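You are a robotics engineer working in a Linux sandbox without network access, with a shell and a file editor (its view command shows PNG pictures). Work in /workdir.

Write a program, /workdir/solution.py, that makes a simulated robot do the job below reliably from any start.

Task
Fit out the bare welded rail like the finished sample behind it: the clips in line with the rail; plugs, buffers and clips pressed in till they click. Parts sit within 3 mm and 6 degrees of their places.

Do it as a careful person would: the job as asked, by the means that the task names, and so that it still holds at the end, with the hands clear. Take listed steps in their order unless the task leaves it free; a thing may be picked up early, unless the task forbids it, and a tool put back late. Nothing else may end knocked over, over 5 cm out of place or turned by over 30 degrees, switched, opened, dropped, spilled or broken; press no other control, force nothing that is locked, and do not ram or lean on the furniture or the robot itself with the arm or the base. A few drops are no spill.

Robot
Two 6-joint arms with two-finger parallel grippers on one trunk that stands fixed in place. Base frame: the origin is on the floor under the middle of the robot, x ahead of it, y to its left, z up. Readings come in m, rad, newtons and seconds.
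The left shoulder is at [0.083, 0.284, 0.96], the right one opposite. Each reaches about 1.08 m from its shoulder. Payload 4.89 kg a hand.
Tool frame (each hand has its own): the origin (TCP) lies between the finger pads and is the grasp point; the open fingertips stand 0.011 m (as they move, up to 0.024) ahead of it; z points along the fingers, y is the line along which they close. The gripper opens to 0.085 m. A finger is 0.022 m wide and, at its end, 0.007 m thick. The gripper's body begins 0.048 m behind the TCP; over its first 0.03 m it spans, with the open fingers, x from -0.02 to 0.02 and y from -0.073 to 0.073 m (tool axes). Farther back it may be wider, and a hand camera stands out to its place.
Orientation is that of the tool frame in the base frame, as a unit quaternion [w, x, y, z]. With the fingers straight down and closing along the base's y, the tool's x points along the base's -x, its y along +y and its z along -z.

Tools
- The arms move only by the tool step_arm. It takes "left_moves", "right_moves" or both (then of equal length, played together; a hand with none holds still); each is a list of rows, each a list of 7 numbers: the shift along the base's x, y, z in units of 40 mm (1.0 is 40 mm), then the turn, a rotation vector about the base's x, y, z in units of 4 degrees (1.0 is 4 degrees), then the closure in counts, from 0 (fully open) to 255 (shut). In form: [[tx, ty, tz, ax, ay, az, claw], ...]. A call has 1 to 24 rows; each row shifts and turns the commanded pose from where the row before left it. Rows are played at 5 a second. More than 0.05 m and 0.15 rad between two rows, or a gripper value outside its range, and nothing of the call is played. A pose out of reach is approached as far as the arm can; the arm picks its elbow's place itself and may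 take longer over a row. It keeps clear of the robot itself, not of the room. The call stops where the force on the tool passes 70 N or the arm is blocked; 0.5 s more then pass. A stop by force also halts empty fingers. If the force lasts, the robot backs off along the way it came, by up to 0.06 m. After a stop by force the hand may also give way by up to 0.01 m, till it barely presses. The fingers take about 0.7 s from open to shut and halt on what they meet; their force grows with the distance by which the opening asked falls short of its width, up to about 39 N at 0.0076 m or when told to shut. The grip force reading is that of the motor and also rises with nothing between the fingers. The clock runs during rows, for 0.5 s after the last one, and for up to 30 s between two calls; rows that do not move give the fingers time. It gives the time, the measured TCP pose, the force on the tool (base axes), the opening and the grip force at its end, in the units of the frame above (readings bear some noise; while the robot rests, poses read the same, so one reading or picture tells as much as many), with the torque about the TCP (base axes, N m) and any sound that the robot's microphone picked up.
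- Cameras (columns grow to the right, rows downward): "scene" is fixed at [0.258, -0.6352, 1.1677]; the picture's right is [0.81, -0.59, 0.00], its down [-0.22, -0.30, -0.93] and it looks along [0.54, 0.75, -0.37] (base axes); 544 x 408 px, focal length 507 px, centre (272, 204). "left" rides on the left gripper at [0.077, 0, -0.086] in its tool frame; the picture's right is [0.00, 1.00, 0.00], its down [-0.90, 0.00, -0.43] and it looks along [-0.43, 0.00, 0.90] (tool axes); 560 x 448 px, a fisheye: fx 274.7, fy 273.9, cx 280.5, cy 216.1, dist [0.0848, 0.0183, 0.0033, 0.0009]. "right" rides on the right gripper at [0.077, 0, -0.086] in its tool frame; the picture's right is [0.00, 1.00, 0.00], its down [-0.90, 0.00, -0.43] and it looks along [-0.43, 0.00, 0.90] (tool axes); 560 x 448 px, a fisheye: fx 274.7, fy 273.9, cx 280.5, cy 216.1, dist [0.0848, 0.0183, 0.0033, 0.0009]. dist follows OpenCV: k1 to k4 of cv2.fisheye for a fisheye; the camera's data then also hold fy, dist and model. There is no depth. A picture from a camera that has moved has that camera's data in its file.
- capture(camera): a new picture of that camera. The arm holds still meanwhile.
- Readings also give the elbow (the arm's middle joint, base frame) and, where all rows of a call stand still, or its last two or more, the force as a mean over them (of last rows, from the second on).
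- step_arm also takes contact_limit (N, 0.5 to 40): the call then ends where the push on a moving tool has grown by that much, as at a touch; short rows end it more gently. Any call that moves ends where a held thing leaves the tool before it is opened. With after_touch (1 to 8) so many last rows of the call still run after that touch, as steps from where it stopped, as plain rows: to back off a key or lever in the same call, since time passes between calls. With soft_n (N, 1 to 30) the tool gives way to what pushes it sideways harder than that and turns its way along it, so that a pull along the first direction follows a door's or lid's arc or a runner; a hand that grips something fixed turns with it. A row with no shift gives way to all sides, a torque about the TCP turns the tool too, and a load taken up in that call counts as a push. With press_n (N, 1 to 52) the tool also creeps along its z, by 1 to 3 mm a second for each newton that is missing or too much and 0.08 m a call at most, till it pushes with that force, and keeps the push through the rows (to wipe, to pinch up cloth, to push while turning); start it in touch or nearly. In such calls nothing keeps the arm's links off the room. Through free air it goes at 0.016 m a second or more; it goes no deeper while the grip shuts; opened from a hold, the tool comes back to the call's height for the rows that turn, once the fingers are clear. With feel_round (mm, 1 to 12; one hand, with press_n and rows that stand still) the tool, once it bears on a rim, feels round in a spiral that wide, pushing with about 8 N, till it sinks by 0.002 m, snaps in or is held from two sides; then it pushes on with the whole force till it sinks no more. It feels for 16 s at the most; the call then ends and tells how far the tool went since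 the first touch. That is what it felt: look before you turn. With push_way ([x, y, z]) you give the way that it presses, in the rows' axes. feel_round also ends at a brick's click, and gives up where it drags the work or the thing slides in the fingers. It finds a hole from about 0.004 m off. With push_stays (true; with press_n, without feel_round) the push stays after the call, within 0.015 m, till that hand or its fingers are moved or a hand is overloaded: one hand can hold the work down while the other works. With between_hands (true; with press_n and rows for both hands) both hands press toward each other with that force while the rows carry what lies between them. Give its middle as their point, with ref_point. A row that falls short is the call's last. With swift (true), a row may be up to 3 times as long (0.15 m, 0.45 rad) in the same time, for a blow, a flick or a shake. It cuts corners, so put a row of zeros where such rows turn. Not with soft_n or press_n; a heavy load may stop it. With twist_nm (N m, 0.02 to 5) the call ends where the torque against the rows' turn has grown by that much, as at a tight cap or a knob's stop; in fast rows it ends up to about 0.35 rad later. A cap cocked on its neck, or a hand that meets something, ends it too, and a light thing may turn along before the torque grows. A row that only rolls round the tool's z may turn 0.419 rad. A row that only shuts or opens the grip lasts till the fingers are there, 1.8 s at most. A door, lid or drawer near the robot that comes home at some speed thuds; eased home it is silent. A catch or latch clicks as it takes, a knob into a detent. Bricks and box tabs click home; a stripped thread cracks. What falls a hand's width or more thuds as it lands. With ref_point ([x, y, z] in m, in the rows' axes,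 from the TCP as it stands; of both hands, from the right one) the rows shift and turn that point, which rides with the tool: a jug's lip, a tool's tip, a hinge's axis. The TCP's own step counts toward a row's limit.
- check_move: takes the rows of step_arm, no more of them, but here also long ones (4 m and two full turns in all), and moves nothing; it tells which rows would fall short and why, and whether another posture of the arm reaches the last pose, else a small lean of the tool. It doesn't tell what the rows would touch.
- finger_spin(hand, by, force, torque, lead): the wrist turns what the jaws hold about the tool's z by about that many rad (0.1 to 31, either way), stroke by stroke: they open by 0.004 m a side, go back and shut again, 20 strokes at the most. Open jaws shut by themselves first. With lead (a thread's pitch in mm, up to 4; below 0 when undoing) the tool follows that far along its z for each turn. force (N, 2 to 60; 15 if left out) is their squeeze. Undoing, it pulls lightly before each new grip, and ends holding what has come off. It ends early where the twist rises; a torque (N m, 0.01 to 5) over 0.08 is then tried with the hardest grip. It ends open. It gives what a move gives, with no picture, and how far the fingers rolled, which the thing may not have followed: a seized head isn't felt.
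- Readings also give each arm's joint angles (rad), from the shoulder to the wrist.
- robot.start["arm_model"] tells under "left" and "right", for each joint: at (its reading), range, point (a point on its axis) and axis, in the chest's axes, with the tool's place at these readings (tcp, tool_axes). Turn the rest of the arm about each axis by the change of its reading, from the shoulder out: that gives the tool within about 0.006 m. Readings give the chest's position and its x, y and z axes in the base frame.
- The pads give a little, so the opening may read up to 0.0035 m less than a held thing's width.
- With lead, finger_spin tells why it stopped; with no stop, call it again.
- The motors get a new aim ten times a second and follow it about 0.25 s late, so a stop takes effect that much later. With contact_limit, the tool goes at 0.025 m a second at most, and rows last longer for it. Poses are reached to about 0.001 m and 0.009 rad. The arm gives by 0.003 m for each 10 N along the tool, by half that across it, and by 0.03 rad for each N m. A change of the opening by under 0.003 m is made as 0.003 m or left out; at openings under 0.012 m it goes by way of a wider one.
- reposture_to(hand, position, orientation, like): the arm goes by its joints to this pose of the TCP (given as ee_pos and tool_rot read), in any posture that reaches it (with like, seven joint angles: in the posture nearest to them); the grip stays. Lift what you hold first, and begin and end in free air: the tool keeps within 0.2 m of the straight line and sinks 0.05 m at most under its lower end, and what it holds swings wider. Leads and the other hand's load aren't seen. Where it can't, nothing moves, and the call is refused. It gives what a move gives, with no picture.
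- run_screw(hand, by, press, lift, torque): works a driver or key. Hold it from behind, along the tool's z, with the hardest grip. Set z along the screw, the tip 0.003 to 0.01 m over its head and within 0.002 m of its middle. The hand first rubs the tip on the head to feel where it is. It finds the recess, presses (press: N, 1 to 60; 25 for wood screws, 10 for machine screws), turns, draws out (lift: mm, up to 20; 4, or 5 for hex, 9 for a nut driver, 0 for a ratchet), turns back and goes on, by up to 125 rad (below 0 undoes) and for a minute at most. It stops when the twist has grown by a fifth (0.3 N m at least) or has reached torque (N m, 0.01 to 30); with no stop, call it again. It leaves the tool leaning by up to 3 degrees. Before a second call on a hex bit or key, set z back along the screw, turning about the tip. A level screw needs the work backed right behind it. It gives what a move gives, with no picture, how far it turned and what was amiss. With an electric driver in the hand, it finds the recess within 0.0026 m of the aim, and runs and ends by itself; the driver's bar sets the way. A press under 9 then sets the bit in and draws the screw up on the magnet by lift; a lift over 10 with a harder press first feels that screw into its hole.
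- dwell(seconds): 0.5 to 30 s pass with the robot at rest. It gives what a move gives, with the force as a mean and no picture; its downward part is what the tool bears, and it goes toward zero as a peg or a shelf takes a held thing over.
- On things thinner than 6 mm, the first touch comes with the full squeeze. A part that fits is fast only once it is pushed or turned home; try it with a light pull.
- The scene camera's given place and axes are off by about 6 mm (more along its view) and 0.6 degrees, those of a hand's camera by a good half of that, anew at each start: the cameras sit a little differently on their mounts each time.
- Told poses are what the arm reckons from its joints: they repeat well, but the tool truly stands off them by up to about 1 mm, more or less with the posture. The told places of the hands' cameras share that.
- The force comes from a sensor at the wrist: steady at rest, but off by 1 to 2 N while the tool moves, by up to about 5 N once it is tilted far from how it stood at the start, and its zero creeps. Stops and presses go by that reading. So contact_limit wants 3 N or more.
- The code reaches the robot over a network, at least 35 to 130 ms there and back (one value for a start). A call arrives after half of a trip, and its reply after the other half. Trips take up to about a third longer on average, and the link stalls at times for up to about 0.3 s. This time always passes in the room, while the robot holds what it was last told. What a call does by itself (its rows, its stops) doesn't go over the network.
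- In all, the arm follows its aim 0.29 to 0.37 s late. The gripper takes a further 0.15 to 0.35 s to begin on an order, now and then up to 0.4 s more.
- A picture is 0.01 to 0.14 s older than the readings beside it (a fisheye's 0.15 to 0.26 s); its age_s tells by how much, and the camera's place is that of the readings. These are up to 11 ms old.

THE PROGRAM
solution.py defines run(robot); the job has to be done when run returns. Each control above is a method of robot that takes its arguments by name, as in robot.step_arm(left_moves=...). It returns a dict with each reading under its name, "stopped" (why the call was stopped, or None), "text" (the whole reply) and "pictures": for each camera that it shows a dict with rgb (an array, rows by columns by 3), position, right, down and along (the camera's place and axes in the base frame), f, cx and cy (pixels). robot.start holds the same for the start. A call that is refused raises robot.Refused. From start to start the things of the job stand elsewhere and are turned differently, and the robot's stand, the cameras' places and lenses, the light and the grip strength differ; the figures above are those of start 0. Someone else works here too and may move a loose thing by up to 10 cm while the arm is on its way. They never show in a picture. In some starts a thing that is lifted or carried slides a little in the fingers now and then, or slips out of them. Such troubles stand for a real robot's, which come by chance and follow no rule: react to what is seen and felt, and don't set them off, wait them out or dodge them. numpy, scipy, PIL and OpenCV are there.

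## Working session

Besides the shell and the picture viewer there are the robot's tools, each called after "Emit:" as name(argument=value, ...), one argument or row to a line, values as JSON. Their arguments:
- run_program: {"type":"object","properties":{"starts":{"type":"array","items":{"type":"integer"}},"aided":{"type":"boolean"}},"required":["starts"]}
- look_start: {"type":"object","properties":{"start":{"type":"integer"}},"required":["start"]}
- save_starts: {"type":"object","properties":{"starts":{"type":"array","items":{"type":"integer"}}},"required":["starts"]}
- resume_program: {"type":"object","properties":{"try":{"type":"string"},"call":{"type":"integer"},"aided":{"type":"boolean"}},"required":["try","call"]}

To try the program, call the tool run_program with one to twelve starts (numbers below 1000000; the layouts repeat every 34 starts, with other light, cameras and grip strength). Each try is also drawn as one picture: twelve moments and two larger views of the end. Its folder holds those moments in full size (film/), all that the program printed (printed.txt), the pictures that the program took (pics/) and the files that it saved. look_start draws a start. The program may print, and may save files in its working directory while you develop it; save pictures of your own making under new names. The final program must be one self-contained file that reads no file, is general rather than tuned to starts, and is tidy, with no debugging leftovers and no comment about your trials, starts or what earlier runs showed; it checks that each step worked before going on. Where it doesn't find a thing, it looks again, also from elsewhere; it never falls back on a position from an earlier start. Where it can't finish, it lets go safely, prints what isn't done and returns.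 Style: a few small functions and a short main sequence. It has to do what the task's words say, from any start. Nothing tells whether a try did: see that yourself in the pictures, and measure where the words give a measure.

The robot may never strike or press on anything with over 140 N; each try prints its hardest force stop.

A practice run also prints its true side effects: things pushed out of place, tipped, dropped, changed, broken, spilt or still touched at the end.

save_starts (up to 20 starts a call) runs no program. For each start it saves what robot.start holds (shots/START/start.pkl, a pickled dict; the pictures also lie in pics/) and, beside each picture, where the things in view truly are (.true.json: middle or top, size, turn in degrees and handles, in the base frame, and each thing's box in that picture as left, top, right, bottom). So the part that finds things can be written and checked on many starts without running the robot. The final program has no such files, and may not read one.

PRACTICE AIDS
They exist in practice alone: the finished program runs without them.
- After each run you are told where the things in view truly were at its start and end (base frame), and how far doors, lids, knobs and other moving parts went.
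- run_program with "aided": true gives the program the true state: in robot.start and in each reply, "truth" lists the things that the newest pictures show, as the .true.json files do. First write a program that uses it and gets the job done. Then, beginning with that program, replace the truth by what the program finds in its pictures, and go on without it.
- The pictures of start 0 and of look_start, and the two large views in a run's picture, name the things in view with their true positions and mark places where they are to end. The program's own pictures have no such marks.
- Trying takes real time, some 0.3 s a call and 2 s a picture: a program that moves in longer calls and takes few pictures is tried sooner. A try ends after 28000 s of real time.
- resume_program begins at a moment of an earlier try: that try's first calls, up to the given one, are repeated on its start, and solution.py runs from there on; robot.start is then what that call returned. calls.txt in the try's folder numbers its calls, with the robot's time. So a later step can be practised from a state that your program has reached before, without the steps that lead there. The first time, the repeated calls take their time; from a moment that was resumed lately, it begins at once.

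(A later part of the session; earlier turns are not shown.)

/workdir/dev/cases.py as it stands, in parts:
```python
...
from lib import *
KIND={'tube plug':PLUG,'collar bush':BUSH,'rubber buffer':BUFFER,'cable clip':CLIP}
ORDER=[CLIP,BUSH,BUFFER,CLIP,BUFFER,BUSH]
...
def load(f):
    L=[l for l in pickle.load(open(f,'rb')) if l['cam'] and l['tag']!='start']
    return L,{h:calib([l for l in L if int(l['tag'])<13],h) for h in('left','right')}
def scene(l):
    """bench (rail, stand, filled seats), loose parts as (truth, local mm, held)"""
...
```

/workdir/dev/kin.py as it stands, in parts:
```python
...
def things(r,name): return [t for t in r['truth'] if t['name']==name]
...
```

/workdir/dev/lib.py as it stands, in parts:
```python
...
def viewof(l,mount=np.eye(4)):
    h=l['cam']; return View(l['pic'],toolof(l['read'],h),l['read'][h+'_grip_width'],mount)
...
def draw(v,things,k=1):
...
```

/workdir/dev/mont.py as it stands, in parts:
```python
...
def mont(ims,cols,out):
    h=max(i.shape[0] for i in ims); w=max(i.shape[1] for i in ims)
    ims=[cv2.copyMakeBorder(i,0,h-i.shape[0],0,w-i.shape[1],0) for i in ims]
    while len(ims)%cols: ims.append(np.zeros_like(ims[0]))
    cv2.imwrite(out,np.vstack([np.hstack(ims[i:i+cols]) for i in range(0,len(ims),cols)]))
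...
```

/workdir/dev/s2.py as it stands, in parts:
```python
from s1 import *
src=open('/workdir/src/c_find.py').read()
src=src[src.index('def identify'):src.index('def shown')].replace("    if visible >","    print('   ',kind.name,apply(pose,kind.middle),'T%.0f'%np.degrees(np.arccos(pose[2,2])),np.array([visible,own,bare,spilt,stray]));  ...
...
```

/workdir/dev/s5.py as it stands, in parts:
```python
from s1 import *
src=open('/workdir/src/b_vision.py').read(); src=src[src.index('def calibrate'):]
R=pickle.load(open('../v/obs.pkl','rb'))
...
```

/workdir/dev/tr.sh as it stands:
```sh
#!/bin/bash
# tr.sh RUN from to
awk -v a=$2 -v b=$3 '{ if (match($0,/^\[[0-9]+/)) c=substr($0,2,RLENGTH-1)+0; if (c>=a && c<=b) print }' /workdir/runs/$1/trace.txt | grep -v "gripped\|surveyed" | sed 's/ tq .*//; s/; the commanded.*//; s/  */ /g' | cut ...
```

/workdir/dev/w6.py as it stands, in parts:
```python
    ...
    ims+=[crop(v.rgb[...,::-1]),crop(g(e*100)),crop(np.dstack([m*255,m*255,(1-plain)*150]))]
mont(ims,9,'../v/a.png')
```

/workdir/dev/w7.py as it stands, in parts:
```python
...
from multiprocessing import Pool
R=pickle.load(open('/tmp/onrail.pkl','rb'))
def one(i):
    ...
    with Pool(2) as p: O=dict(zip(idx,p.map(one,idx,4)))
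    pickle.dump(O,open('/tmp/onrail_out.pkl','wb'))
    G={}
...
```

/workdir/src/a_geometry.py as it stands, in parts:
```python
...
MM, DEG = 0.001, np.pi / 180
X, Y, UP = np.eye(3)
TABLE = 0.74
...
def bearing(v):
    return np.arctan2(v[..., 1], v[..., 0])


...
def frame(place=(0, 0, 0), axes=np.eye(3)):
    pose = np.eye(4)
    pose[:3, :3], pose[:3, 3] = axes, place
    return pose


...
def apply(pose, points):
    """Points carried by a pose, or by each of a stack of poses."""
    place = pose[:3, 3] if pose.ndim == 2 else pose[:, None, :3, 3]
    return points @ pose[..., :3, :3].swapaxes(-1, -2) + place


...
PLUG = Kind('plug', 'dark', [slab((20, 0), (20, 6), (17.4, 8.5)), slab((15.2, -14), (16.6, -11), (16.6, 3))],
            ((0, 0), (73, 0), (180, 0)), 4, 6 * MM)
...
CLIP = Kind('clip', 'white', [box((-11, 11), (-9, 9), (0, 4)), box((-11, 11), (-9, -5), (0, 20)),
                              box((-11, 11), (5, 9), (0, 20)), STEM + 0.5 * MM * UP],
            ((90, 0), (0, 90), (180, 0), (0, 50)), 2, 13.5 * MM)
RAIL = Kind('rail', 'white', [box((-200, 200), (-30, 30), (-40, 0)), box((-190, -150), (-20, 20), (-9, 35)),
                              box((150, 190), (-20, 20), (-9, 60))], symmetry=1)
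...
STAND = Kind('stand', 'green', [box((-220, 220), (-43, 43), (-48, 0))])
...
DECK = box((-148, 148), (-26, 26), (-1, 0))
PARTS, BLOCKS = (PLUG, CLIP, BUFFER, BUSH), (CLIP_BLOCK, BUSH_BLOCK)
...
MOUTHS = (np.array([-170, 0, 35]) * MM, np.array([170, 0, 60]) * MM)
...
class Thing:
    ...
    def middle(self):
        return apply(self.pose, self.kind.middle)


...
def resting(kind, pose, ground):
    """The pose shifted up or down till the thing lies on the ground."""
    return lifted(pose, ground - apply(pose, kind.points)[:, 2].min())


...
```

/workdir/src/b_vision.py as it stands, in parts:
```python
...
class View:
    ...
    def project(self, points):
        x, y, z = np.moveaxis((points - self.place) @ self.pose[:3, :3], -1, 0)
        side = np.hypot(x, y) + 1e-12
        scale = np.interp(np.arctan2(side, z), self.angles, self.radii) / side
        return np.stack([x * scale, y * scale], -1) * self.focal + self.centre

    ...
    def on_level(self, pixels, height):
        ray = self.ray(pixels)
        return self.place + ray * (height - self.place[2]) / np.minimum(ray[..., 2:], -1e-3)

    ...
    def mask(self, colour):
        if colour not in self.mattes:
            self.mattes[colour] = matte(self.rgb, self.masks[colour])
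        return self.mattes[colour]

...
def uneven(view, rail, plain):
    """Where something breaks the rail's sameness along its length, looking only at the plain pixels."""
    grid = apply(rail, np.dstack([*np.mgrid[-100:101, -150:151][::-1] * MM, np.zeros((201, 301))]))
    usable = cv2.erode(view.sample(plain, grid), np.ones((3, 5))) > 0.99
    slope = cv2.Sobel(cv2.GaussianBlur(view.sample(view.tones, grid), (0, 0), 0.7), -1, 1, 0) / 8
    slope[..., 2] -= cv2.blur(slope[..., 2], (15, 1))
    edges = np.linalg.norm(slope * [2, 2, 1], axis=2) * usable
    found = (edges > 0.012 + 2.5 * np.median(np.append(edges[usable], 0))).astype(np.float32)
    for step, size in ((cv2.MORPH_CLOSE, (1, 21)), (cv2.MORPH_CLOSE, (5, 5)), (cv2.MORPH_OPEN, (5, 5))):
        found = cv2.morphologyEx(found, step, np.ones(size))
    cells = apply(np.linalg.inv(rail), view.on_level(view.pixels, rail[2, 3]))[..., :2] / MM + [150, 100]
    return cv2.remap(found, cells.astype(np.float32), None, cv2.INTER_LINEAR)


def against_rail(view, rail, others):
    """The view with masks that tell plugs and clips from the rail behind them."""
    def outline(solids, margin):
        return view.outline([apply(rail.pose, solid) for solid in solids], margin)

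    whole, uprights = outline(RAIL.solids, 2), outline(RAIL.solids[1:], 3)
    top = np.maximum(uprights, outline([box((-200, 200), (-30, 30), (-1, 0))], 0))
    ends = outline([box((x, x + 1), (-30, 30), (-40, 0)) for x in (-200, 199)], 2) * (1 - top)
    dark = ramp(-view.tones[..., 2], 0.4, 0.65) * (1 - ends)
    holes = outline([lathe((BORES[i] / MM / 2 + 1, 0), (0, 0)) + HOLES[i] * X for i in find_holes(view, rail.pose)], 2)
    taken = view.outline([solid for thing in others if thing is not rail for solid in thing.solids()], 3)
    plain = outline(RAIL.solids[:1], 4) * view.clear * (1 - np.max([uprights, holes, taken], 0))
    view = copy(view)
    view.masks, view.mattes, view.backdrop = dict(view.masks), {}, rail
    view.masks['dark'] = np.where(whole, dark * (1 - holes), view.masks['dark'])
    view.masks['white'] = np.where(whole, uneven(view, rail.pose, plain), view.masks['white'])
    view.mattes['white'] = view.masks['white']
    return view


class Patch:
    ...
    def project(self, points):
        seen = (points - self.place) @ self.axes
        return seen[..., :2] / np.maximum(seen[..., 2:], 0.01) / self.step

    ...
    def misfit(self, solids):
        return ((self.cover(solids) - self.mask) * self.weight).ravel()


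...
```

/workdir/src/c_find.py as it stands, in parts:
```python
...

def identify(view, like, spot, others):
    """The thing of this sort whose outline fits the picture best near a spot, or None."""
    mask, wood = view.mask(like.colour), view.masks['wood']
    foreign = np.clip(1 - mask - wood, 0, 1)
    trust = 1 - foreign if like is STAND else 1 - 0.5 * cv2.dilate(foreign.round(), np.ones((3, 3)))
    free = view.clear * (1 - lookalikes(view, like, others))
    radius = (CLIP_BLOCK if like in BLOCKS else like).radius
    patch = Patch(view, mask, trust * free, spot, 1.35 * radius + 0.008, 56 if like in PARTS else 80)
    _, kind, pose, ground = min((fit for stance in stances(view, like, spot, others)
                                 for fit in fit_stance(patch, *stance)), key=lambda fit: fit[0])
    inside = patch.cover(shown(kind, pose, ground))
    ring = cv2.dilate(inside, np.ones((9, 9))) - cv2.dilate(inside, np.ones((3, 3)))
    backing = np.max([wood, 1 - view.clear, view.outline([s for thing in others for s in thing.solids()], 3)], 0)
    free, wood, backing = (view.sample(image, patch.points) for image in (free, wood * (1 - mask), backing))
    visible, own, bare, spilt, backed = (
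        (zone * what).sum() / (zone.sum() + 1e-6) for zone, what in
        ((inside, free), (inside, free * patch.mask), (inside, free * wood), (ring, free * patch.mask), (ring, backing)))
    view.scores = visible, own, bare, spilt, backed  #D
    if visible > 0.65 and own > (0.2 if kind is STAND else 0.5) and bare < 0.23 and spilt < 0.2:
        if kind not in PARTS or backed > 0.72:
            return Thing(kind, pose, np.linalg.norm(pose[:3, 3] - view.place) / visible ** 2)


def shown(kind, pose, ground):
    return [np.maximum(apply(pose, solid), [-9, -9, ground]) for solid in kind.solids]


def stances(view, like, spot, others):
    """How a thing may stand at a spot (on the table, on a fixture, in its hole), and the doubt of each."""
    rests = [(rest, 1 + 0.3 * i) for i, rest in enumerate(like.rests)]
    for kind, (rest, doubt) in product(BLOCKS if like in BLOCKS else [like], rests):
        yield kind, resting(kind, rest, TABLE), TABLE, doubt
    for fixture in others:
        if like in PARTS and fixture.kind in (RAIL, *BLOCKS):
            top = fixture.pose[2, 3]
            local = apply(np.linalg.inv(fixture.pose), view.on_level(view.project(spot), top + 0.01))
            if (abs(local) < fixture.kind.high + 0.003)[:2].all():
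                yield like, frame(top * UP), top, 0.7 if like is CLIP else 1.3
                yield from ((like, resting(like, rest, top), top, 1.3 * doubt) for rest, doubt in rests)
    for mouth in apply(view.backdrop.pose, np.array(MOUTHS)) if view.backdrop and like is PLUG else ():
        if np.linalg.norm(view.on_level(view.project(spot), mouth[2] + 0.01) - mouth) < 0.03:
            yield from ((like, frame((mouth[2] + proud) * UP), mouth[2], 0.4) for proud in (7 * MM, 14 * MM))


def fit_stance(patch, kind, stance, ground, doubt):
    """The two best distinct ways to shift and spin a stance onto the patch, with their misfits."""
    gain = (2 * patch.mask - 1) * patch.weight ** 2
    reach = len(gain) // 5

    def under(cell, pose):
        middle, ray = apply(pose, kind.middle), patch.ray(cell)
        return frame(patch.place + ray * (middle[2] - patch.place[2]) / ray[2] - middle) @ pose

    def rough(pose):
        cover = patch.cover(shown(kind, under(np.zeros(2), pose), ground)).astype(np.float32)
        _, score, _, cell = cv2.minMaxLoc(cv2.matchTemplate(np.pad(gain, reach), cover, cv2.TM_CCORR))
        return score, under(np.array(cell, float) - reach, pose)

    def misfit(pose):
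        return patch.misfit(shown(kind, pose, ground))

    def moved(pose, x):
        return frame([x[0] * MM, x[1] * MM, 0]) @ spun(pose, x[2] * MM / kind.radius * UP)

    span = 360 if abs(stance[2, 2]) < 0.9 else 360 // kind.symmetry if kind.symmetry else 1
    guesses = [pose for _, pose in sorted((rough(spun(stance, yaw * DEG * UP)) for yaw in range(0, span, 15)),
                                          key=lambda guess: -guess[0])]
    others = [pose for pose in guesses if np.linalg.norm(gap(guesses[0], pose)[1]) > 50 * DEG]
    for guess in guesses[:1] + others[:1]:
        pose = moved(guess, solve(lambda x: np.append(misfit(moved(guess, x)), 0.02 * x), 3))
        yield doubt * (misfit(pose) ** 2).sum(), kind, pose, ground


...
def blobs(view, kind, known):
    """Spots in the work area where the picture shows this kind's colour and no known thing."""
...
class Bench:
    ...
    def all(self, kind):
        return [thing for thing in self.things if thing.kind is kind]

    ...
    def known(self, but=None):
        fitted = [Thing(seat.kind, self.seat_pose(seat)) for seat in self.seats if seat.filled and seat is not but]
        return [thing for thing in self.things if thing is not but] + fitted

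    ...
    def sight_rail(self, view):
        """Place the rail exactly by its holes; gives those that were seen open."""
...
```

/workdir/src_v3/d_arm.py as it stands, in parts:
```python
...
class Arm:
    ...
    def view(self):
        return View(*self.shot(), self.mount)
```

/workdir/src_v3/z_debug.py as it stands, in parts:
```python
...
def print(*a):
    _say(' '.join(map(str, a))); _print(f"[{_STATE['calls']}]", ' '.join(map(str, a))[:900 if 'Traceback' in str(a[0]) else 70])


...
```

```bash
cd /workdir; python3 - <<'EOF'
p='src/c_find.py'; s=open(p).read()
a=s.index("def stances("); b=s.index("def fit_stance(")
s=s[:a]+'''def stances(view, like, spot, others):
    """How a thing may stand at a spot (on the table, a fixture, a mouth, in a hole), and the doubt of each."""
    def over(pose, half):
        local = apply(np.linalg.inv(pose), view.on_level(view.project(spot), pose[2, 3] + 0.01))
        return (abs(local) < half + 0.004)[:2].all()

    rests = [(rest, 1 + 0.3 * i) for i, rest in enumerate(like.rests)]
    for kind, (rest, doubt) in product(BLOCKS if like in BLOCKS else [] if view.backdrop else [like], rests):
        yield kind, resting(kind, rest, TABLE), TABLE, doubt
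    for fixture in others if like in PARTS else ():
        top = fixture.pose[2, 3]
        if fixture.kind in (RAIL, *BLOCKS) and over(fixture.pose, (DECK if fixture.kind is RAIL else fixture.kind.points).max(0)):
            if like is not PLUG:
                yield like, frame(top * UP), top, 0.7 if like is CLIP and fixture.kind in BLOCKS else 1.3
            yield from ((like, resting(like, rest, top), top, 1.3 * doubt) for rest, doubt in rests)
    for mouth in MOUTHS if view.backdrop and like is PLUG else ():
        if over(view.backdrop.pose @ frame(mouth), 0.016):
            top = view.backdrop.pose[2, 3] + mouth[2]
            yield from ((like, frame((top + proud) * UP), top, 1) for proud in (7 * MM, 14 * MM))


'''+s[b:]
s=s.replace('''    _, kind, pose, ground = min((fit for stance in stances(view, like, spot, others)
                                 for fit in fit_stance(patch, *stance)), key=lambda fit: fit[0])
''','''    fits = [fit for stance in stances(view, like, spot, others) for fit in fit_stance(patch, *stance)]
    if not fits:
        return None
    _, kind, pose, ground = min(fits, key=lambda fit: fit[0])
''')
s=s.replace("view.scores = visible, own, bare, spilt, backed  #D","view.scores, view.best = (visible, own, bare, spilt, backed), Thing(kind, pose)  #D")
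open(p,'w').write(s)
p='src/b_vision.py'; s=open(p).read()
s=s.replace("for step, size in ((cv2.MORPH_CLOSE, (1, 21)), (cv2.MORPH_CLOSE, (5, 5)), (cv2.MORPH_OPEN, (5, 5))):","for step, size in ((cv2.MORPH_CLOSE, (1, 21)), (cv2.MORPH_CLOSE, (5, 5)), (cv2.MORPH_OPEN, (5, 5)), (cv2.MORPH_ERODE, (3, 5))):")
open(p,'w').write(s)
EOF
cd dev; cat > w8.py <<'EOF'
from cases import *
from multiprocessing import Pool
R=pickle.load(open('/tmp/onrail.pkl','rb'))
C=[(r,k) for r in R for k,p in r['hits'] if 'clip' in k['name'] and p[2]>0]
C=[c for i,c in enumerate(C) if not c[0]['run'].endswith('99') or i%2]
def one(i):
    r,k=C[i]; b,loose=scene(r['l']); v=viewof(r['l'],r['mount']); rail=b.one(RAIL); filled=[s.filled for s in b.seats]; b.sight_rail(v)
    for s,f in zip(b.seats,filled): s.filled=f
    for q,p,h in loose:
        if q['name'] in('collar bush','rubber buffer') and abs(p[1])<70:
            t=identify(v,KIND[q['name']],np.array(q['centre']),b.known())
            if t: b.things.append(t)
    w=against_rail(v,rail,b.known()); c=np.array(k['centre']); x,y=v.project(c).astype(int); w.best=None
    S=[v.on_level(v.project(s),.79) for s in blobs(w,CLIP,b.known())]; s=min(S,key=lambda s:np.linalg.norm(s-c),default=None)
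    t=identify(w,CLIP,c if s is None or np.linalg.norm(s-c)>.025 else s,b.known())
    v.rgb=np.where((cv2.morphologyEx(w.masks['white'].round(),cv2.MORPH_GRADIENT,np.ones((2,2)))>0)[...,None],[255,0,255],v.rgb).astype(np.float32)
    im=cv2.copyMakeBorder(draw(v,[w.best] if w.best else [],2),100,100,100,100,0)[2*y+20:2*y+180,2*x+20:2*x+180].copy()
    cv2.putText(im,f"{i} {bool(t)}",(2,14),0,.5,(0,255,255),1)
    return im,(i,bool(t),None if s is None else round(1000*np.linalg.norm((s-c)[:2])),w.best and round(1000*np.linalg.norm((w.best.middle()-c)[:2])),w.best and np.round(w.scores,2).tolist())
with Pool(2) as p: O=p.map(one,range(len(C)))
mont([o[0] for o in O],10,'../v/a.png'); print('; '.join(str(o[1][:4])+(str(o[1][4]) if not o[1][1] else '') for o in O))
EOF
export OMP_NUM_THREADS=1 OPENBLAS_NUM_THREADS=1; time python3 w8.py
```

```text
(0, True, 2, 4); (1, True, 5, 2); (2, False, 288, 43)[1.0, 0.99, 0.0, 0.77, 0.4]; (3, True, 2, 4); (4, True, 5, 2); (5, True, 5, 5); (6, False, 2, 0)[1.0, 0.93, 0.02, 0.22, 0.98]; (7, True, 4, 2); (8, False, 10, 85)[0.98, 0.95, 0.01, 0.3, 0.54]; (9, False, 16, None)None; (10, True, 3, 2); (11, True, 4, 1); (12, True, 3, 1); (13, True, 19, 18); (14, True, 6, 6); (15, True, 4, 5); (16, False, 26, 59)[1.0, 0.89, 0.0, 0.49, 0.44]; (17, True, 7, 3); (18, True, 2, 2); (19, True, 3, 1); (20, True, 2, 3); (21, True, 6, 3); (22, False, 6, 1)[1.0, 0.94, 0.01, 0.23, 0.95]; (23, True, 5, 8); (24, True, 2, 6); (25, True, 1, 4); (26, True, 2, 6); (27, True, 3, 3); (28, True, 2, 3); (29, True, 6, 4); (30, True, 2, 3); (31, True, 5, 4); (32, True, 2, 2); (33, True, 3, 1); (34, True, 4, 1); (35, True, 4, 6); (36, True, 4, 7); (37, True, 4, 1); (38, True, 4, 5); (39, True, 3, 2); (40, True, 6, 2); (41, True, 3, 1); (42, True, 7, 3); (43, True, 5,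 1); (44, True, 6, 5); (45, True, 2, 6); (46, True, 1, 1); (47, True, 6, 9); (48, True, 3, 2); (49, False, 6, 2)[1.0, 0.49, 0.02, 0.06, 0.99]; (50, True, 4, 2); (51, False, 6, 4)[1.0, 0.44, 0.01, 0.14, 0.95]
real	0m56.054s
user	1m40.462s
sys	0m4.981s
```

View /workdir/v/a.png

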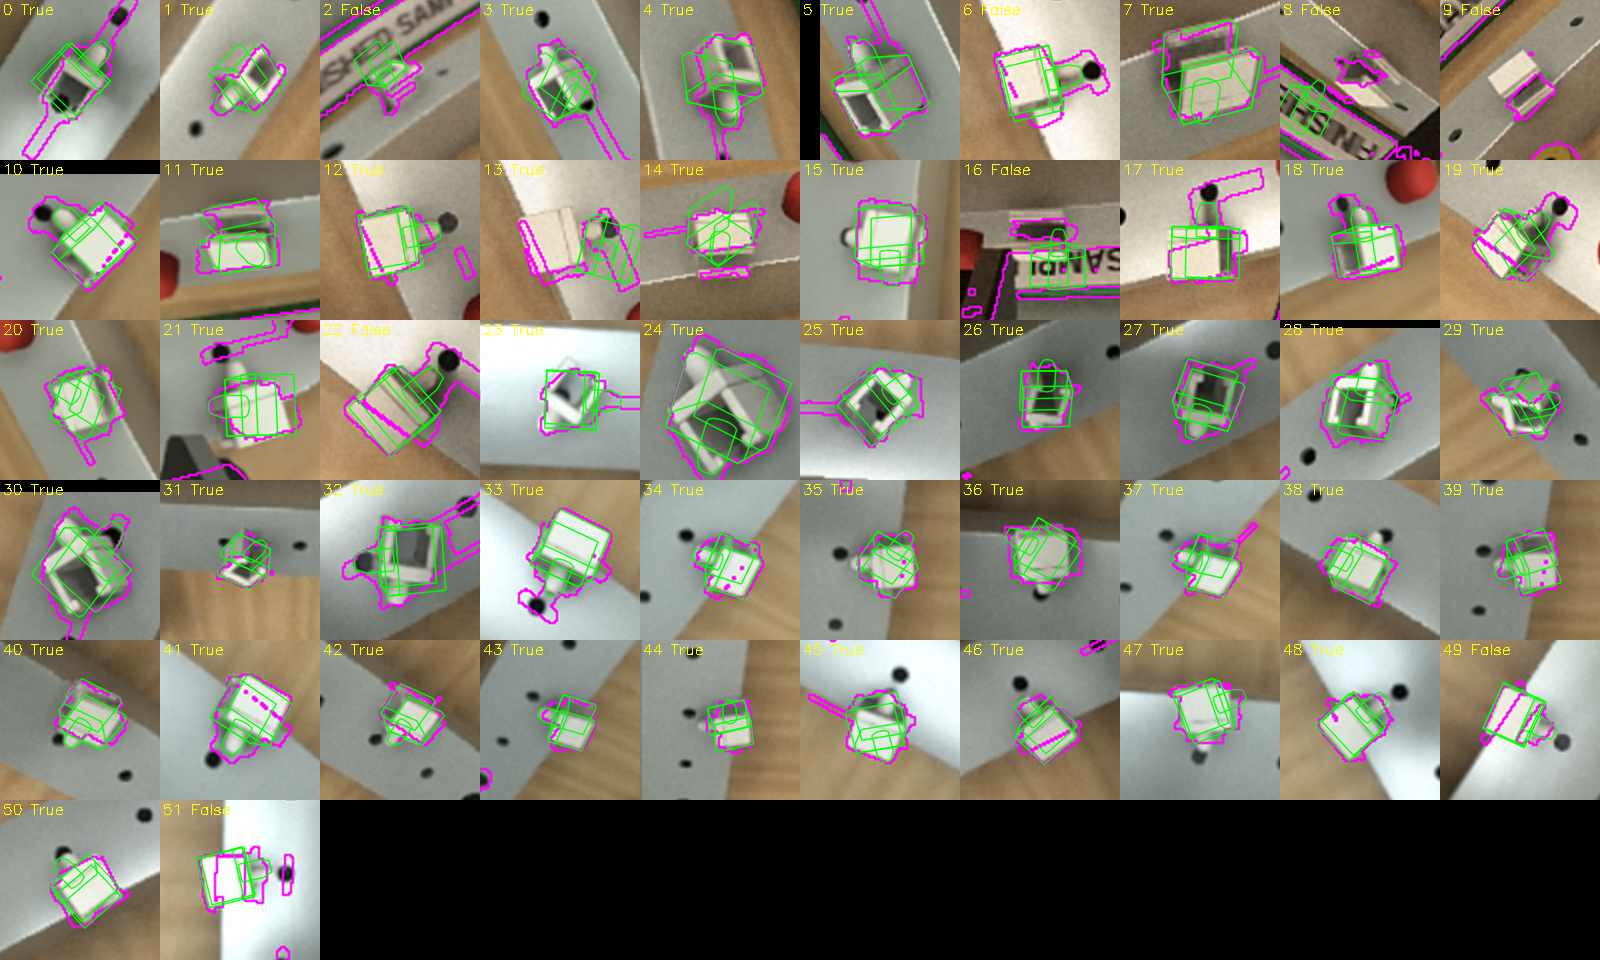

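```bash
cd /workdir; python3 - <<'EOF'
p='src/b_vision.py'; s=open(p).read()
s=s.replace("np.where(whole, uneven(view, rail.pose, plain), view.masks['white'])","np.maximum(uneven(view, rail.pose, plain), view.masks['white'] * (1 - whole))")
open(p,'w').write(s)
EOF
cd dev; sed -i 's/idx=\[i for i,r in enumerate(R) if r\[.hits.\] or i%int(sys.argv\[1\])==0\]/idx=[i for i,r in enumerate(R) if any("plug" in k["name"] for k,p in r["hits"]) and i%2 or i%int(sys.argv[1])==0]/' w7.py; sed -i 's/x\[.scores.\].round(2),round(x\[.dist.\],2),(x\[.pose.\]\[2,3\]\*1000).round()/x["scores"].round(2).tolist(),round(float(x["dist"]),2),int(x["pose"][2,3]*1000)/' w7.py; export OMP_NUM_THREADS=1 OPENBLAS_NUM_THREADS=1; time python3 w7.py 3 | cut -c1-220
```

```text
('013_start37', 'cable clip', 'table') 0 / 2 errxy [] z [] own []
('017_start68', 'tube plug', 'deck') 20 / 22 errxy [0 0 0 0 1 1 1 1 1 1 1 1 1 1 1 2 2 2 3 8] z [-1  0] own [0.67 0.9  0.93]
('017_start68', 'cable clip', 'table') 0 / 3 errxy [] z [] own []
('017_start70', 'tube plug', 'deck') 9 / 11 errxy [0 1 1 1 1 2 2 2 3] z [-5  0] own [0.76 0.78 0.91]
('017_start74', 'cable clip', 'deck') 1 / 1 errxy [2] z [-2] own [0.68 0.68 0.68]
('017_start78', 'tube plug', 'up') 4 / 8 errxy [1 2 3 3] z [-2 -1] own [0.9  0.91 0.92]
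('017_start82', 'cable clip', 'deck') 3 / 4 errxy [1 3 5] z [0 1] own [0.76 0.8  0.87]
('017_start90', 'cable clip', 'table') 0 / 1 errxy [] z [] own []
('017_start93', 'tube plug', 'up') 2 / 2 errxy [2 3] z [0 2] own [0.96 0.96 0.96]
('017_start95', 'tube plug', 'up') 6 / 7 errxy [2 2 2 2 3 5] z [-2 -1  0  5] own [0.78 0.93 0.94]
('017_start99', 'tube plug', 'up') 0 / 8 errxy [] z [] own []
('017_start99', 'cable clip', 'deck') 19 / 21 errxy [1 1 1 2 2 2 2 2 3 3 3 3 4 6 6 7 7 8 8] z [-2 -1  0] own [0.68 0.86 0.91]
false 11 of 231
('012_start5', '260', 'clip', [0.78, 0.56, 0.03, 0.13, 0.85], 0.23, 788)
('012_start8', '195', 'clip', [0.75, 0.53, 0.02, 0.13, 0.85], 0.22, 789)
('017_start74', '59', 'plug', [1.0, 0.72, 0.02, 0.03, 1.0], 0.29, 794)
('017_start78', '330', 'clip', [1.0, 0.67, 0.01, 0.1, 1.0], 0.23, 788)
('017_start78', '419', 'clip', [0.97, 0.78, 0.03, 0.15, 0.9], 0.23, 788)
('017_start81', '14', 'plug', [1.0, 0.5, 0.04, 0.08, 1.0], 0.32, 823)
('017_start83', '381', 'clip', [1.0, 0.67, 0.03, 0.13, 0.74], 0.23, 779)
('017_start90', '255', 'clip', [1.0, 0.85, 0.01, 0.17, 0.9], 0.24, 788)
('017_start99', '766', 'clip', [0.93, 0.63, 0.0, 0.03, 1.0], 0.24, 789)
('017_start99', '776', 'plug', [0.84, 0.56, 0.0, 0.13, 0.74], 0.35, 829)
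('017_start99', '776', 'clip', [1.0, 0.56, 0.0, 0.02, 1.0], 0.26, 780)
real	5m15.680s
user	9m47.322s
sys	0m26.186s
```

```bash
cd /workdir/dev; python3 - <<'EOF'
from cases import *
R=pickle.load(open('/tmp/onrail.pkl','rb')); O=pickle.load(open('/tmp/onrail_out.pkl','rb')); ims=[]
def add(i,things,c,s):
    v=viewof(R[i]['l'],R[i]['mount']); x,y=v.project(c).astype(int)
    im=cv2.copyMakeBorder(draw(v,things,2),160,160,160,160,0)[2*y+30:2*y+290,2*x+30:2*x+290].copy(); cv2.putText(im,R[i]['run'][9:]+':'+R[i]['l']['tag']+s,(2,14),0,.5,(0,255,255),1); ims.append(im)
for i,o in O.items():
    for x in o:
        if np.linalg.norm(x['err'])>=25: t=Thing({'plug':PLUG,'clip':CLIP}[x['kind']],x['pose']); add(i,[t],t.middle(),' false')
for i,o in O.items():
    for k,p in R[i]['hits']:
        if p[2]>25 and not o and len(ims)<24: add(i,[],np.array(k['centre']),' missed')
mont(ims,6,'../v/a.png')
EOF
```

```text
(no output)
```

View /workdir/v/a.png

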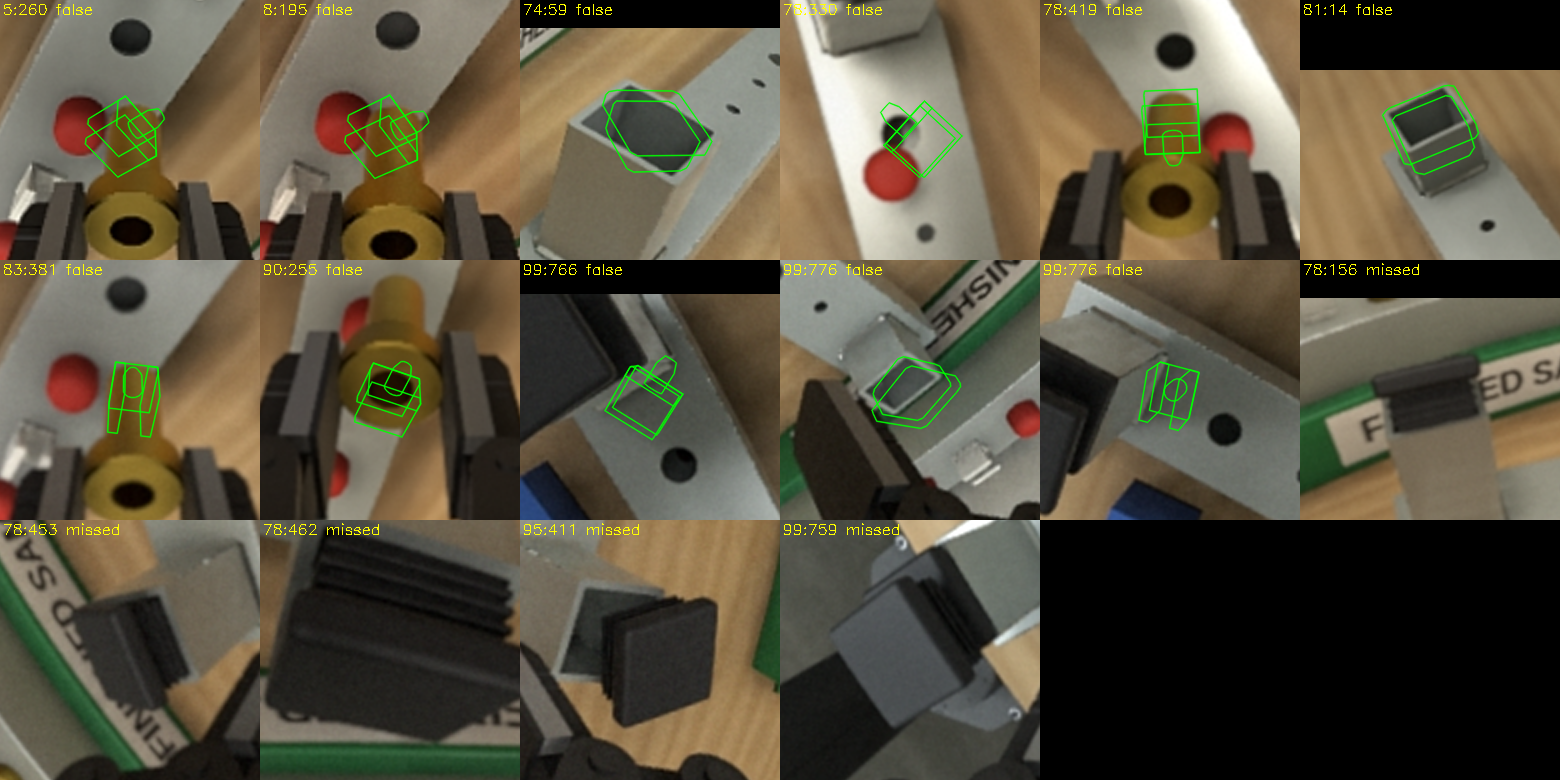

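```bash
cd /workdir; python3 - <<'EOF'
p='src/b_vision.py'; s=open(p).read()
s=s.replace("np.mgrid[-100:101, -150:151][::-1] * MM, np.zeros((201, 301))","np.mgrid[-100:101, -143:144][::-1] * MM, np.zeros((201, 287))").replace("/ MM + [150, 100]","/ MM + [143, 100]")
open(p,'w').write(s)
p='src/c_find.py'; s=open(p).read()
s=s.replace("def identify(view, like, spot, others):","def identify(view, like, spot, others, earlier=()):")
s=s.replace("    _, kind, pose, ground = min(fits, key=lambda fit: fit[0])\n","    _, kind, pose, ground = min(fits, key=lambda fit: fit[0])\n    view.patch = patch  #D\n")
s=s.replace("fit_stance(patch, *stance)]","fit_stance(patch, earlier, *stance)]").replace("def fit_stance(patch, kind,","def fit_stance(patch, earlier, kind,")
s=s.replace('''        yield doubt * (misfit(pose) ** 2).sum(), kind, pose, ground''','''        cost = (misfit(pose) ** 2).sum()
        for old in earlier:
            seen = (2 * old.mask - 1) * old.weight ** 2
            cover = old.cover(shown(kind, pose, ground)).astype(np.float32)
            best = cv2.matchTemplate(np.pad(seen, 3), cover, cv2.TM_CCORR).max()
            cost += ((old.mask * old.weight) ** 2).sum() - best
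        yield doubt * cost, kind, pose, ground''')
s=s.replace("own > (0.2 if kind is STAND else 0.5)","own > (0.2 if kind is STAND else 0.7 if view.backdrop else 0.5)")
open(p,'w').write(s)
EOF
cd dev; cat > w9.py <<'EOF'
from cases import *
from multiprocessing import Pool
def one(f):
    L,M=load(f); tracks={}; out=[]
    for l in L:
        b,loose=scene(l)
        if not b: continue
        v=None
        for k,p,h in loose:
            c=np.array(k['centre'])
            if h or c[2]>.77 or c[2]<.74 or k['name'] not in('rubber buffer','cable clip'): continue
            if k['name']=='cable clip' and k['tilt']<5: continue
            common=k['tilt'] in(89,90,91) and (k['name']=='rubber buffer' or c[2]<.75)
            key=(k['name'],tuple(k['centre'][:2]),k['tilt']//10); tr=tracks.setdefault(key,[])
            if len(tr)>=(2 if common else 5): continue
            v=v or viewof(l,M[l['cam']]); d=np.linalg.norm(c-v.place); u=v.project(c)
            if d>.36 or not(40<u[0]<520 and 30<u[1]<290) or any(np.linalg.norm(t[1]-v.place)<.03 for t in tr): continue
            kind=KIND[k['name']]; t=identify(v,kind,c,b.known())
            if not t: continue
            patch=v.patch; t2=tr and identify(v,kind,c,b.known(),[x[0] for x in tr[-2:]])
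            tr.append((patch,v.place)); out.append((f.split('/')[3][9:],l['tag'],k,t.pose,t2 and t2.pose,d))
    return out
with Pool(2) as p: R=sum(p.map(one,sorted(glob.glob('/workdir/runs/01[37]*/log.pkl')),1),[])
pickle.dump(R,open('/tmp/two.pkl','wb'))
def cls(kind,P): 
    t=round(np.degrees(np.arccos(np.clip(P[2,2],-1,1)))); return f"{t}{'x' if kind=='cable clip' and abs(P[2,0])>.5 else ''}@{np.degrees(bearing(P[:3,2])):.0f}"
last=None
for run,tag,k,P,P2,d in sorted(R,key=lambda r:(r[0],r[2]['name'],r[2]['centre'])):
    key=(run,k['name'],k['centre'])
    common=k['tilt'] in(89,90,91) and (k['name']=='rubber buffer' or k['centre'][2]<.75)
    s=cls(k['name'],P)+('>'+cls(k['name'],P2) if len(P2 if P2 is not None else []) else '')
    if common and all(x.startswith('90@') for x in s.split('>')): continue
    if key!=last: print(f"\n{run} {k['name'][-6:]} T{k['tilt']} z{k['centre'][2]}:",end=' '); last=key
    print(s,end=' ')
print('\n',len(R))
EOF
export OMP_NUM_THREADS=1 OPENBLAS_NUM_THREADS=1; time python3 w9.py
```

```text
multiprocessing.pool.RemoteTraceback: 
"""
Traceback (most recent call last):
  File "/workdir/dev/w9.py", line 21, in one
    tr.append((patch,v.place)); out.append((f.split('/')[3][9:],l['tag'],k,t.pose,t2 and t2.pose,d))
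                                                                                         ^^^^^^^
AttributeError: 'list' object has no attribute 'pose'
"""

The above exception was the direct cause of the following exception:

Traceback (most recent call last):
  File "/workdir/dev/w9.py", line 23, in <module>
    with Pool(2) as p: R=sum(p.map(one,sorted(glob.glob('/workdir/runs/01[37]*/log.pkl')),1),[])
                             ~~~~~^^^^^^^^^^^^^^^^^^^^^^^^^^^^^^^^^^^^^^^^^^^^^^^^^^^^^^^^^^
AttributeError: 'list' object has no attribute 'pose'

real	0m25.703s
user	0m38.153s
sys	0m5.164s
```

```bash
cd /workdir/dev; sed -i 's/t2=tr and identify(v,kind,c,b.known(),\[x\[0\] for x in tr\[-2:\]\])/t2=identify(v,kind,c,b.known(),[x[0] for x in tr[-2:]]) if tr else None/' w9.py; export OMP_NUM_THREADS=1 OPENBLAS_NUM_THREADS=1; time python3 w9.py
```

```text
37 e clip T90 z0.751: 90x@-77 90x@-77>90x@-77 90x@-79>90x@-79 90x@-74>90x@-74 90x@-76>90x@-76 
37 buffer T90 z0.751: 120@-90 
41 e clip T90 z0.749: 90x@20>90@19 
41 buffer T90 z0.751: 120@-58 
48 buffer T121 z0.754: 90@-34 120@-15>120@-15 120@-18>120@-18 120@-18>120@-18 120@-18>120@-18 
68 buffer T180 z0.753: 180@-91 180@-94>180@-94 180@-94>180@-94 180@-92>180@-92 
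74 buffer T180 z0.753: 180@-86 120@79>180@-92 180@-90>180@-90 51@-105>180@-91 90@-78>180@-89 
78 e clip T90 z0.749: 90x@99>90@98 
82 e clip T90 z0.751: 90@57 90@71>90@71 
82 buffer T180 z0.753: 180@-89 120@-116>180@-90 180@-95>180@-95 120@-65>180@-87 180@-81>180@-81 
82 buffer T121 z0.754: 90@-33 120@-16>120@-16 120@-18>120@-18 120@-21>120@-21 120@-19>120@-19 
82 buffer T180 z0.753: 180@-90 180@-87>180@-87 180@-88>180@-88 
86 e clip T90 z0.751: 90x@-179 
86 e clip T90 z0.751: 90x@-144 90x@-144>90x@-144 
90 e clip T90 z0.751: 90x@-84 
90 e clip T90 z0.751: 90x@-52 
90 e clip T90 z0.751: 90x@67 90x@67>90x@67 
93 e clip T90 z0.751: 90x@169 90@168>90x@172 90x@173>90x@173 90x@170>90x@170 
93 e clip T90 z0.751: 90x@170 90x@173>90x@173 
99 buffer T90 z0.751: 120@-45 
 274
real	3m48.082s
user	6m24.781s
sys	0m13.353s
```

```bash
cd /workdir/dev; python3 - <<'EOF'
from cases import *
R=pickle.load(open('/tmp/two.pkl','rb')); ims=[]
L,M=load('/workdir/runs/017_start82/log.pkl')
for run,tag,k,P,P2,d in R:
    if run=='82' and 'clip' in k['name'] and k['centre'][2]>.75:
        l=[l for l in L if l['tag']==tag][0]; v=viewof(l,M[l['cam']]); x,y=v.project(np.array(k['centre'])).astype(int); print(tag,k)
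        ims+=[v.rgb[...,::-1].astype(np.uint8),draw(v,[Thing(CLIP,P)],5)[5*y-220:5*y+220,5*x-220:5*x+220],cv2.resize((np.dstack([v.mask('white')]*3)*255).astype(np.uint8)[y-44:y+44,x-44:x+44],None,fx=5,fy=5)]
mont(ims,3,'../v/a.png')
EOF
cd ..; dev/tr.sh 017_start90 76 330 | grep -v "sighted\|peck\|pressed" | head -50
```

```text
189 {'name': 'cable clip', 'centre': [0.66, -0.235, 0.751], 'size': [0.022, 0.018, 0.03], 'yaw': -123.0, 'tilt': 90, 'foot_top_z': [0.74, 0.762]}
206 {'name': 'cable clip', 'centre': [0.66, -0.235, 0.751], 'size': [0.022, 0.018, 0.03], 'yaw': -123.0, 'tilt': 90, 'foot_top_z': [0.74, 0.762]}
[81 176s] hover clip [749.7 174.1 763. ] tilt 0 x 86 err [-0.3 -0.9 0. ] y-90 t0
[81 176s] move left cost 0.1 pick az -4 lean 12 -> [22. 0. 0.] [850. 81.6] az 7 lean 12 short 0.0
DROP clip path
Trouble: the left arm did not arrive: test drop
[96 214s] hover clip [750.7 64.9 751. ] tilt 90 x 67 err [-0.3 -1.1 0. ] y-113 t90
[96 214s] move left cost 3.6 pick az 67 lean -45 -> [-110. -0. -0.] [865.5 -49.5] az -83 lean 45 short 3.6
DROP clip path
Trouble: the left arm did not arrive: test drop
[112 256s] hover clip [773.8 63.5 749. ] tilt 90 x 6 err [-1.2 0.5 0. ] y-174 t90
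[112 256s] move left cost 2.1 pick az -84 lean 0 -> None [720. 80.] az -60 lean 0 short 0.0
[127 295s] hover clip [722.1 75. 749. ] tilt 90 x 30 err [-0.9 -0. 0. ] y-150 t90
[127 295s] move right cost 1.0 pick az -60 lean -37 -> [22. 0. 0.] [850. 81.6] az 7 lean 53 short 3.6
DROP clip path
Trouble: the right arm did not arrive: test drop
[145 353s] hover clip [797.2 -10.4 749. ] tilt 90 x 49 err [ 0.2 -0.4 0. ] y49 t90
[145 353s] move right cost 8.1 pick az 15 lean -0 -> None [680. 40.] az 15 lean -0 short 0.0
[156 386s] hover clip [683.1 37.4 749. ] tilt 90 x 49 err [-0.9 -0.6 0. ] y49 t90
[156 386s] move right cost 1.0 pick az -41 lean -37 -> [22. 0. 0.] [850. 81.6] az 7 lean 53 short 3.6
DROP clip path
[163 401s] STOP/HEARD None thud
Trouble: the right arm did not arrive: test drop
[171 433s] hover buffer [911.8 360.6 751. ] tilt 90 x -95 err [-2.2 -0.4 0. ] y175 t90
[171 433s] move left cost 1.1 pick az -5 lean 37 -> [-22. -0. -0.] [855.1 37.9] az 82 lean -53 short 5.0
[206 491s] touch right az 22 lean 24 height 2.1
[215 518s] hover buffer [748.7 413.5 751. ] tilt 90 x 157 err [-0.3 -1.5 0. ] y67 t90
[215 518s] move left cost 1.1 pick az 67 lean -37 -> [66. 0. 0.] [846.4 125.5] az -8 lean 53 short 5.0
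[239 556s] touch left az -9 lean 12 height 2.6
[246 577s] hover bush [673.8 -64.5 763. ] tilt 0 x -2 err [-2.2 -0.5 0. ] y31 t0
[246 577s] move left cost 0.1 pick az -17 lean -0 -> [110. 0. 0.] [841.6 168.9] az -69 lean -0 short 0.0
[272 625s] hover clip [706.5 -25.8 751. ] tilt 90 x -53 err [-0.5 -0.8 0. ] y-54 t90
[272 625s] move left cost 10.5 pick az 0 lean 24 -> None [680. 400.] az -30 lean 24 short 0.0
[285 663s] hover clip [680.8 397.2 751. ] tilt 90 x -83 err [-1.2 3.2 0. ] y-82 t90
[285 663s] move left cost 2.5 pick az -83 lean -45 -> [-110. -0. -0.] [865. -47.9] az -84 lean 45 short 3.6
[307 707s] touch right az 6 lean 24 height -0.1
[320 726s] hover bush [1023.1 4.8 763. ] tilt 0 x 6 err [-0.9 -1.2 0. ] y-62 t0
[320 726s] move right cost 2.0 pick az 21 lean 45 -> [-66. -0. -0.] [860.7 -5. ] az 66 lean 45 short 0.0
```

View /workdir/v/a.png

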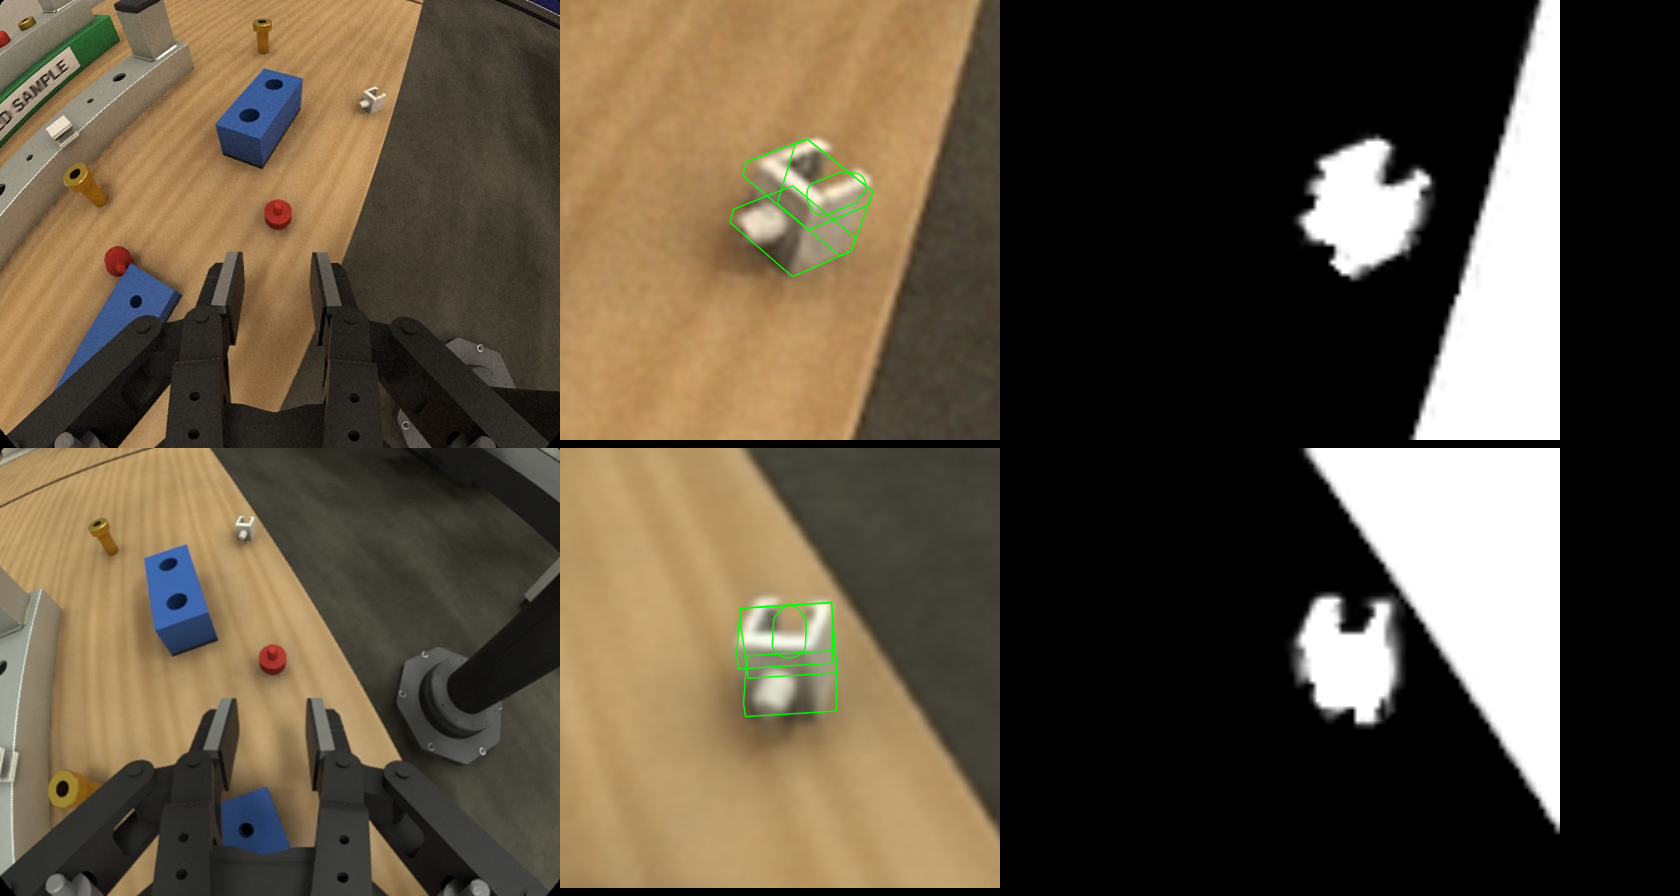

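```bash
cd /workdir; grep -h "click False" runs/01[0-7]*/trace.txt runs/01[0-2]*/printed.txt 2>/dev/null | head; grep -l "click False" runs/01[0-7]*/trace.txt; for r in 68 74 82; do echo == $r; grep -A1 "hover buffer.*t1[0-9][0-9]" runs/017_start$r/trace.txt | grep -v "^--" | cut -c1-140 | sed 's/  */ /g' | head -24; done; dev/tr.sh 017_start82 330 470 | head -40
```

```text
== 68
[356 897s] hover buffer [821.6 195.3 753.2] tilt 180 x -1 err [-0.4 -0.7 0.2] y-134 t180
[356 897s] move left cost 4.4 pick az -61 lean 37 -> None [680. 280.] az 90 lean -53 short 7.4
== 74
[304 699s] hover buffer [652.4 256.4 753.2] tilt 180 x 4 err [-0.6 0.4 0.2] y-45 t180
[306 706s] hover buffer [652.6 254.8 753.6] tilt 120 x 169 err [-0.4 -1.2 0.6] y-45 t180
[308 711s] hover buffer [653.1 256.8 753.2] tilt 180 x -0 err [0.1 0.8 0.2] y-45 t180
[310 717s] hover buffer [652.7 254.6 753.6] tilt 120 x 164 err [-0.3 -1.4 0.6] y-45 t180
Trouble: the buffer looks different each time
[360 817s] hover buffer [653.6 255.3 753.2] tilt 180 x -5 err [ 0.6 -0.7 0.2] y-45 t180
[362 822s] hover buffer [653.6 257.8 753.6] tilt 120 x 10 err [0.6 1.8 0.6] y-45 t180
[367 838s] hover buffer [653.1 257. 753.2] tilt 180 x 0 err [0.1 1. 0.2] y-45 t180
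[371 852s] hover buffer [654. 257.8 753.6] tilt 120 x 0 err [1. 1.8 0.6] y-45 t180
Trouble: the buffer looks different each time
[378 870s] hover buffer [653.2 257.3 753.2] tilt 180 x -1 err [0.2 1.3 0.2] y-45 t180
[382 883s] hover buffer [652.7 257.4 753.2] tilt 180 x 2 err [-0.3 1.4 0.2] y-45 t180
[382 883s] move right cost 4.3 pick az -73 lean -53 -> None [640. 160.] az 60 lean 37 short 4.5
== 82
[160 353s] hover buffer [795.9 318.9 753.6] tilt 120 x 2 err [0.9 2.9 0.6] y44 t180
[162 360s] hover buffer [795.5 316.3 753.2] tilt 180 x 2 err [0.5 0.3 0.2] y44 t180
[164 366s] hover buffer [796. 315.4 753.2] tilt 180 x -5 err [ 1. -0.6 0.2] y44 t180
[164 366s] move left cost 3.2 pick az -260 lean -53 -> None [680. -40.] az -60 lean 37 short 4.5
[181 421s] hover buffer [690.8 -59. 753.2] tilt 180 x 2 err [-1.2 2. 0.2] y-120 t180
[184 432s] hover buffer [693.3 -58.6 753.6] tilt 120 x -25 err [1.3 2.4 0.6] y-120 t180
[187 445s] hover buffer [691.7 -61.4 753.2] tilt 180 x -6 err [-0.3 -0.4 0.2] y-120 t180
[189 454s] hover buffer [691.7 -59.2 753.6] tilt 120 x 26 err [-0.3 1.8 0.6] y-120 t180
Trouble: the buffer looks different each time
[203 514s] hover buffer [691.2 -59.4 753.2] tilt 180 x -7 err [-0.8 1.6 0.2] y-120 t180
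[206 524s] hover buffer [693.2 -58.6 753.6] tilt 120 x -20 err [1.2 2.4 0.6] y-120 t180
[209 536s] hover buffer [691.9 -61.2 753.2] tilt 180 x -0 err [-0.1 -0.2 0.2] y-120 t180
[212 554s] hover buffer [691.9 -61.5 753.2] tilt 180 x 5 err [-0.1 -0.5 0.2] y-120 t180
[212 554s] move left cost 3.2 pick az 65 lean -53 -> None [680. -40.] az -60 lean 37 short 4.5
[272 690s] hover buffer [787.7 32.2 753.6] tilt 120 x 73 err [-0.3 -0.8 -0.4] y18 t121
[272 690s] move left cost 2.5 pick az -17 lean 0 -> None [760. 360.] az -60 lean 30 short 2.2
[335 847s] hover bush [ 822.6 -290.6 763. ] tilt 0 x -1 err [-1.4 2.4 0. ] y-135 t0
[335 847s] move right cost 0.8 pick az -46 lean 45 -> [-66. -0. -0.] [942.3 42.9] az 25 lean 45 short 0.0
[344 862s] sighted [0, 1, 2] [936.6 -23.4 779.5] -94.8 err [-1.4 -0.4 -0.5] y-95 t0 HELD err [-2. -0.9 0.3] y-64 t1
[349 870s] peck [0. 0.] depth 34.9 off [0.2 0.3] f [-0.3 0.8 1.7]
[355 897s] hover bush [849.2 11.1 750.4] tilt 82 x -110 err [ 1.2 0.1 -0.6] y81 t83
[355 897s] move right cost 2.5 pick az -200 lean -45 -> [110. 0. 0.] [ 927.3 -133. ] az -20 lean 37 short 10.6
[364 918s] sighted [2, 5] [936.5 -22.6 780.2] -95.3 err [-1.5 0.4 0.2] y-95 t0 HELD err [ 1.5 -0.4 -1.2] y-59 t0
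[370 926s] peck [0. 0.] depth 1.9 off [-0.7 0. ] f [-0.1 0.7 1.8]
[373 930s] peck [-1.4 0. ] depth 2.2 off [-0.1 0.3] f [-0.5 0.4 1.4]
[379 937s] peck [1.4 0. ] depth 2.3 off [-0.3 -0.7] f [-0.4 0.5 1.6]
Trouble: the bush does not go into its hole
```

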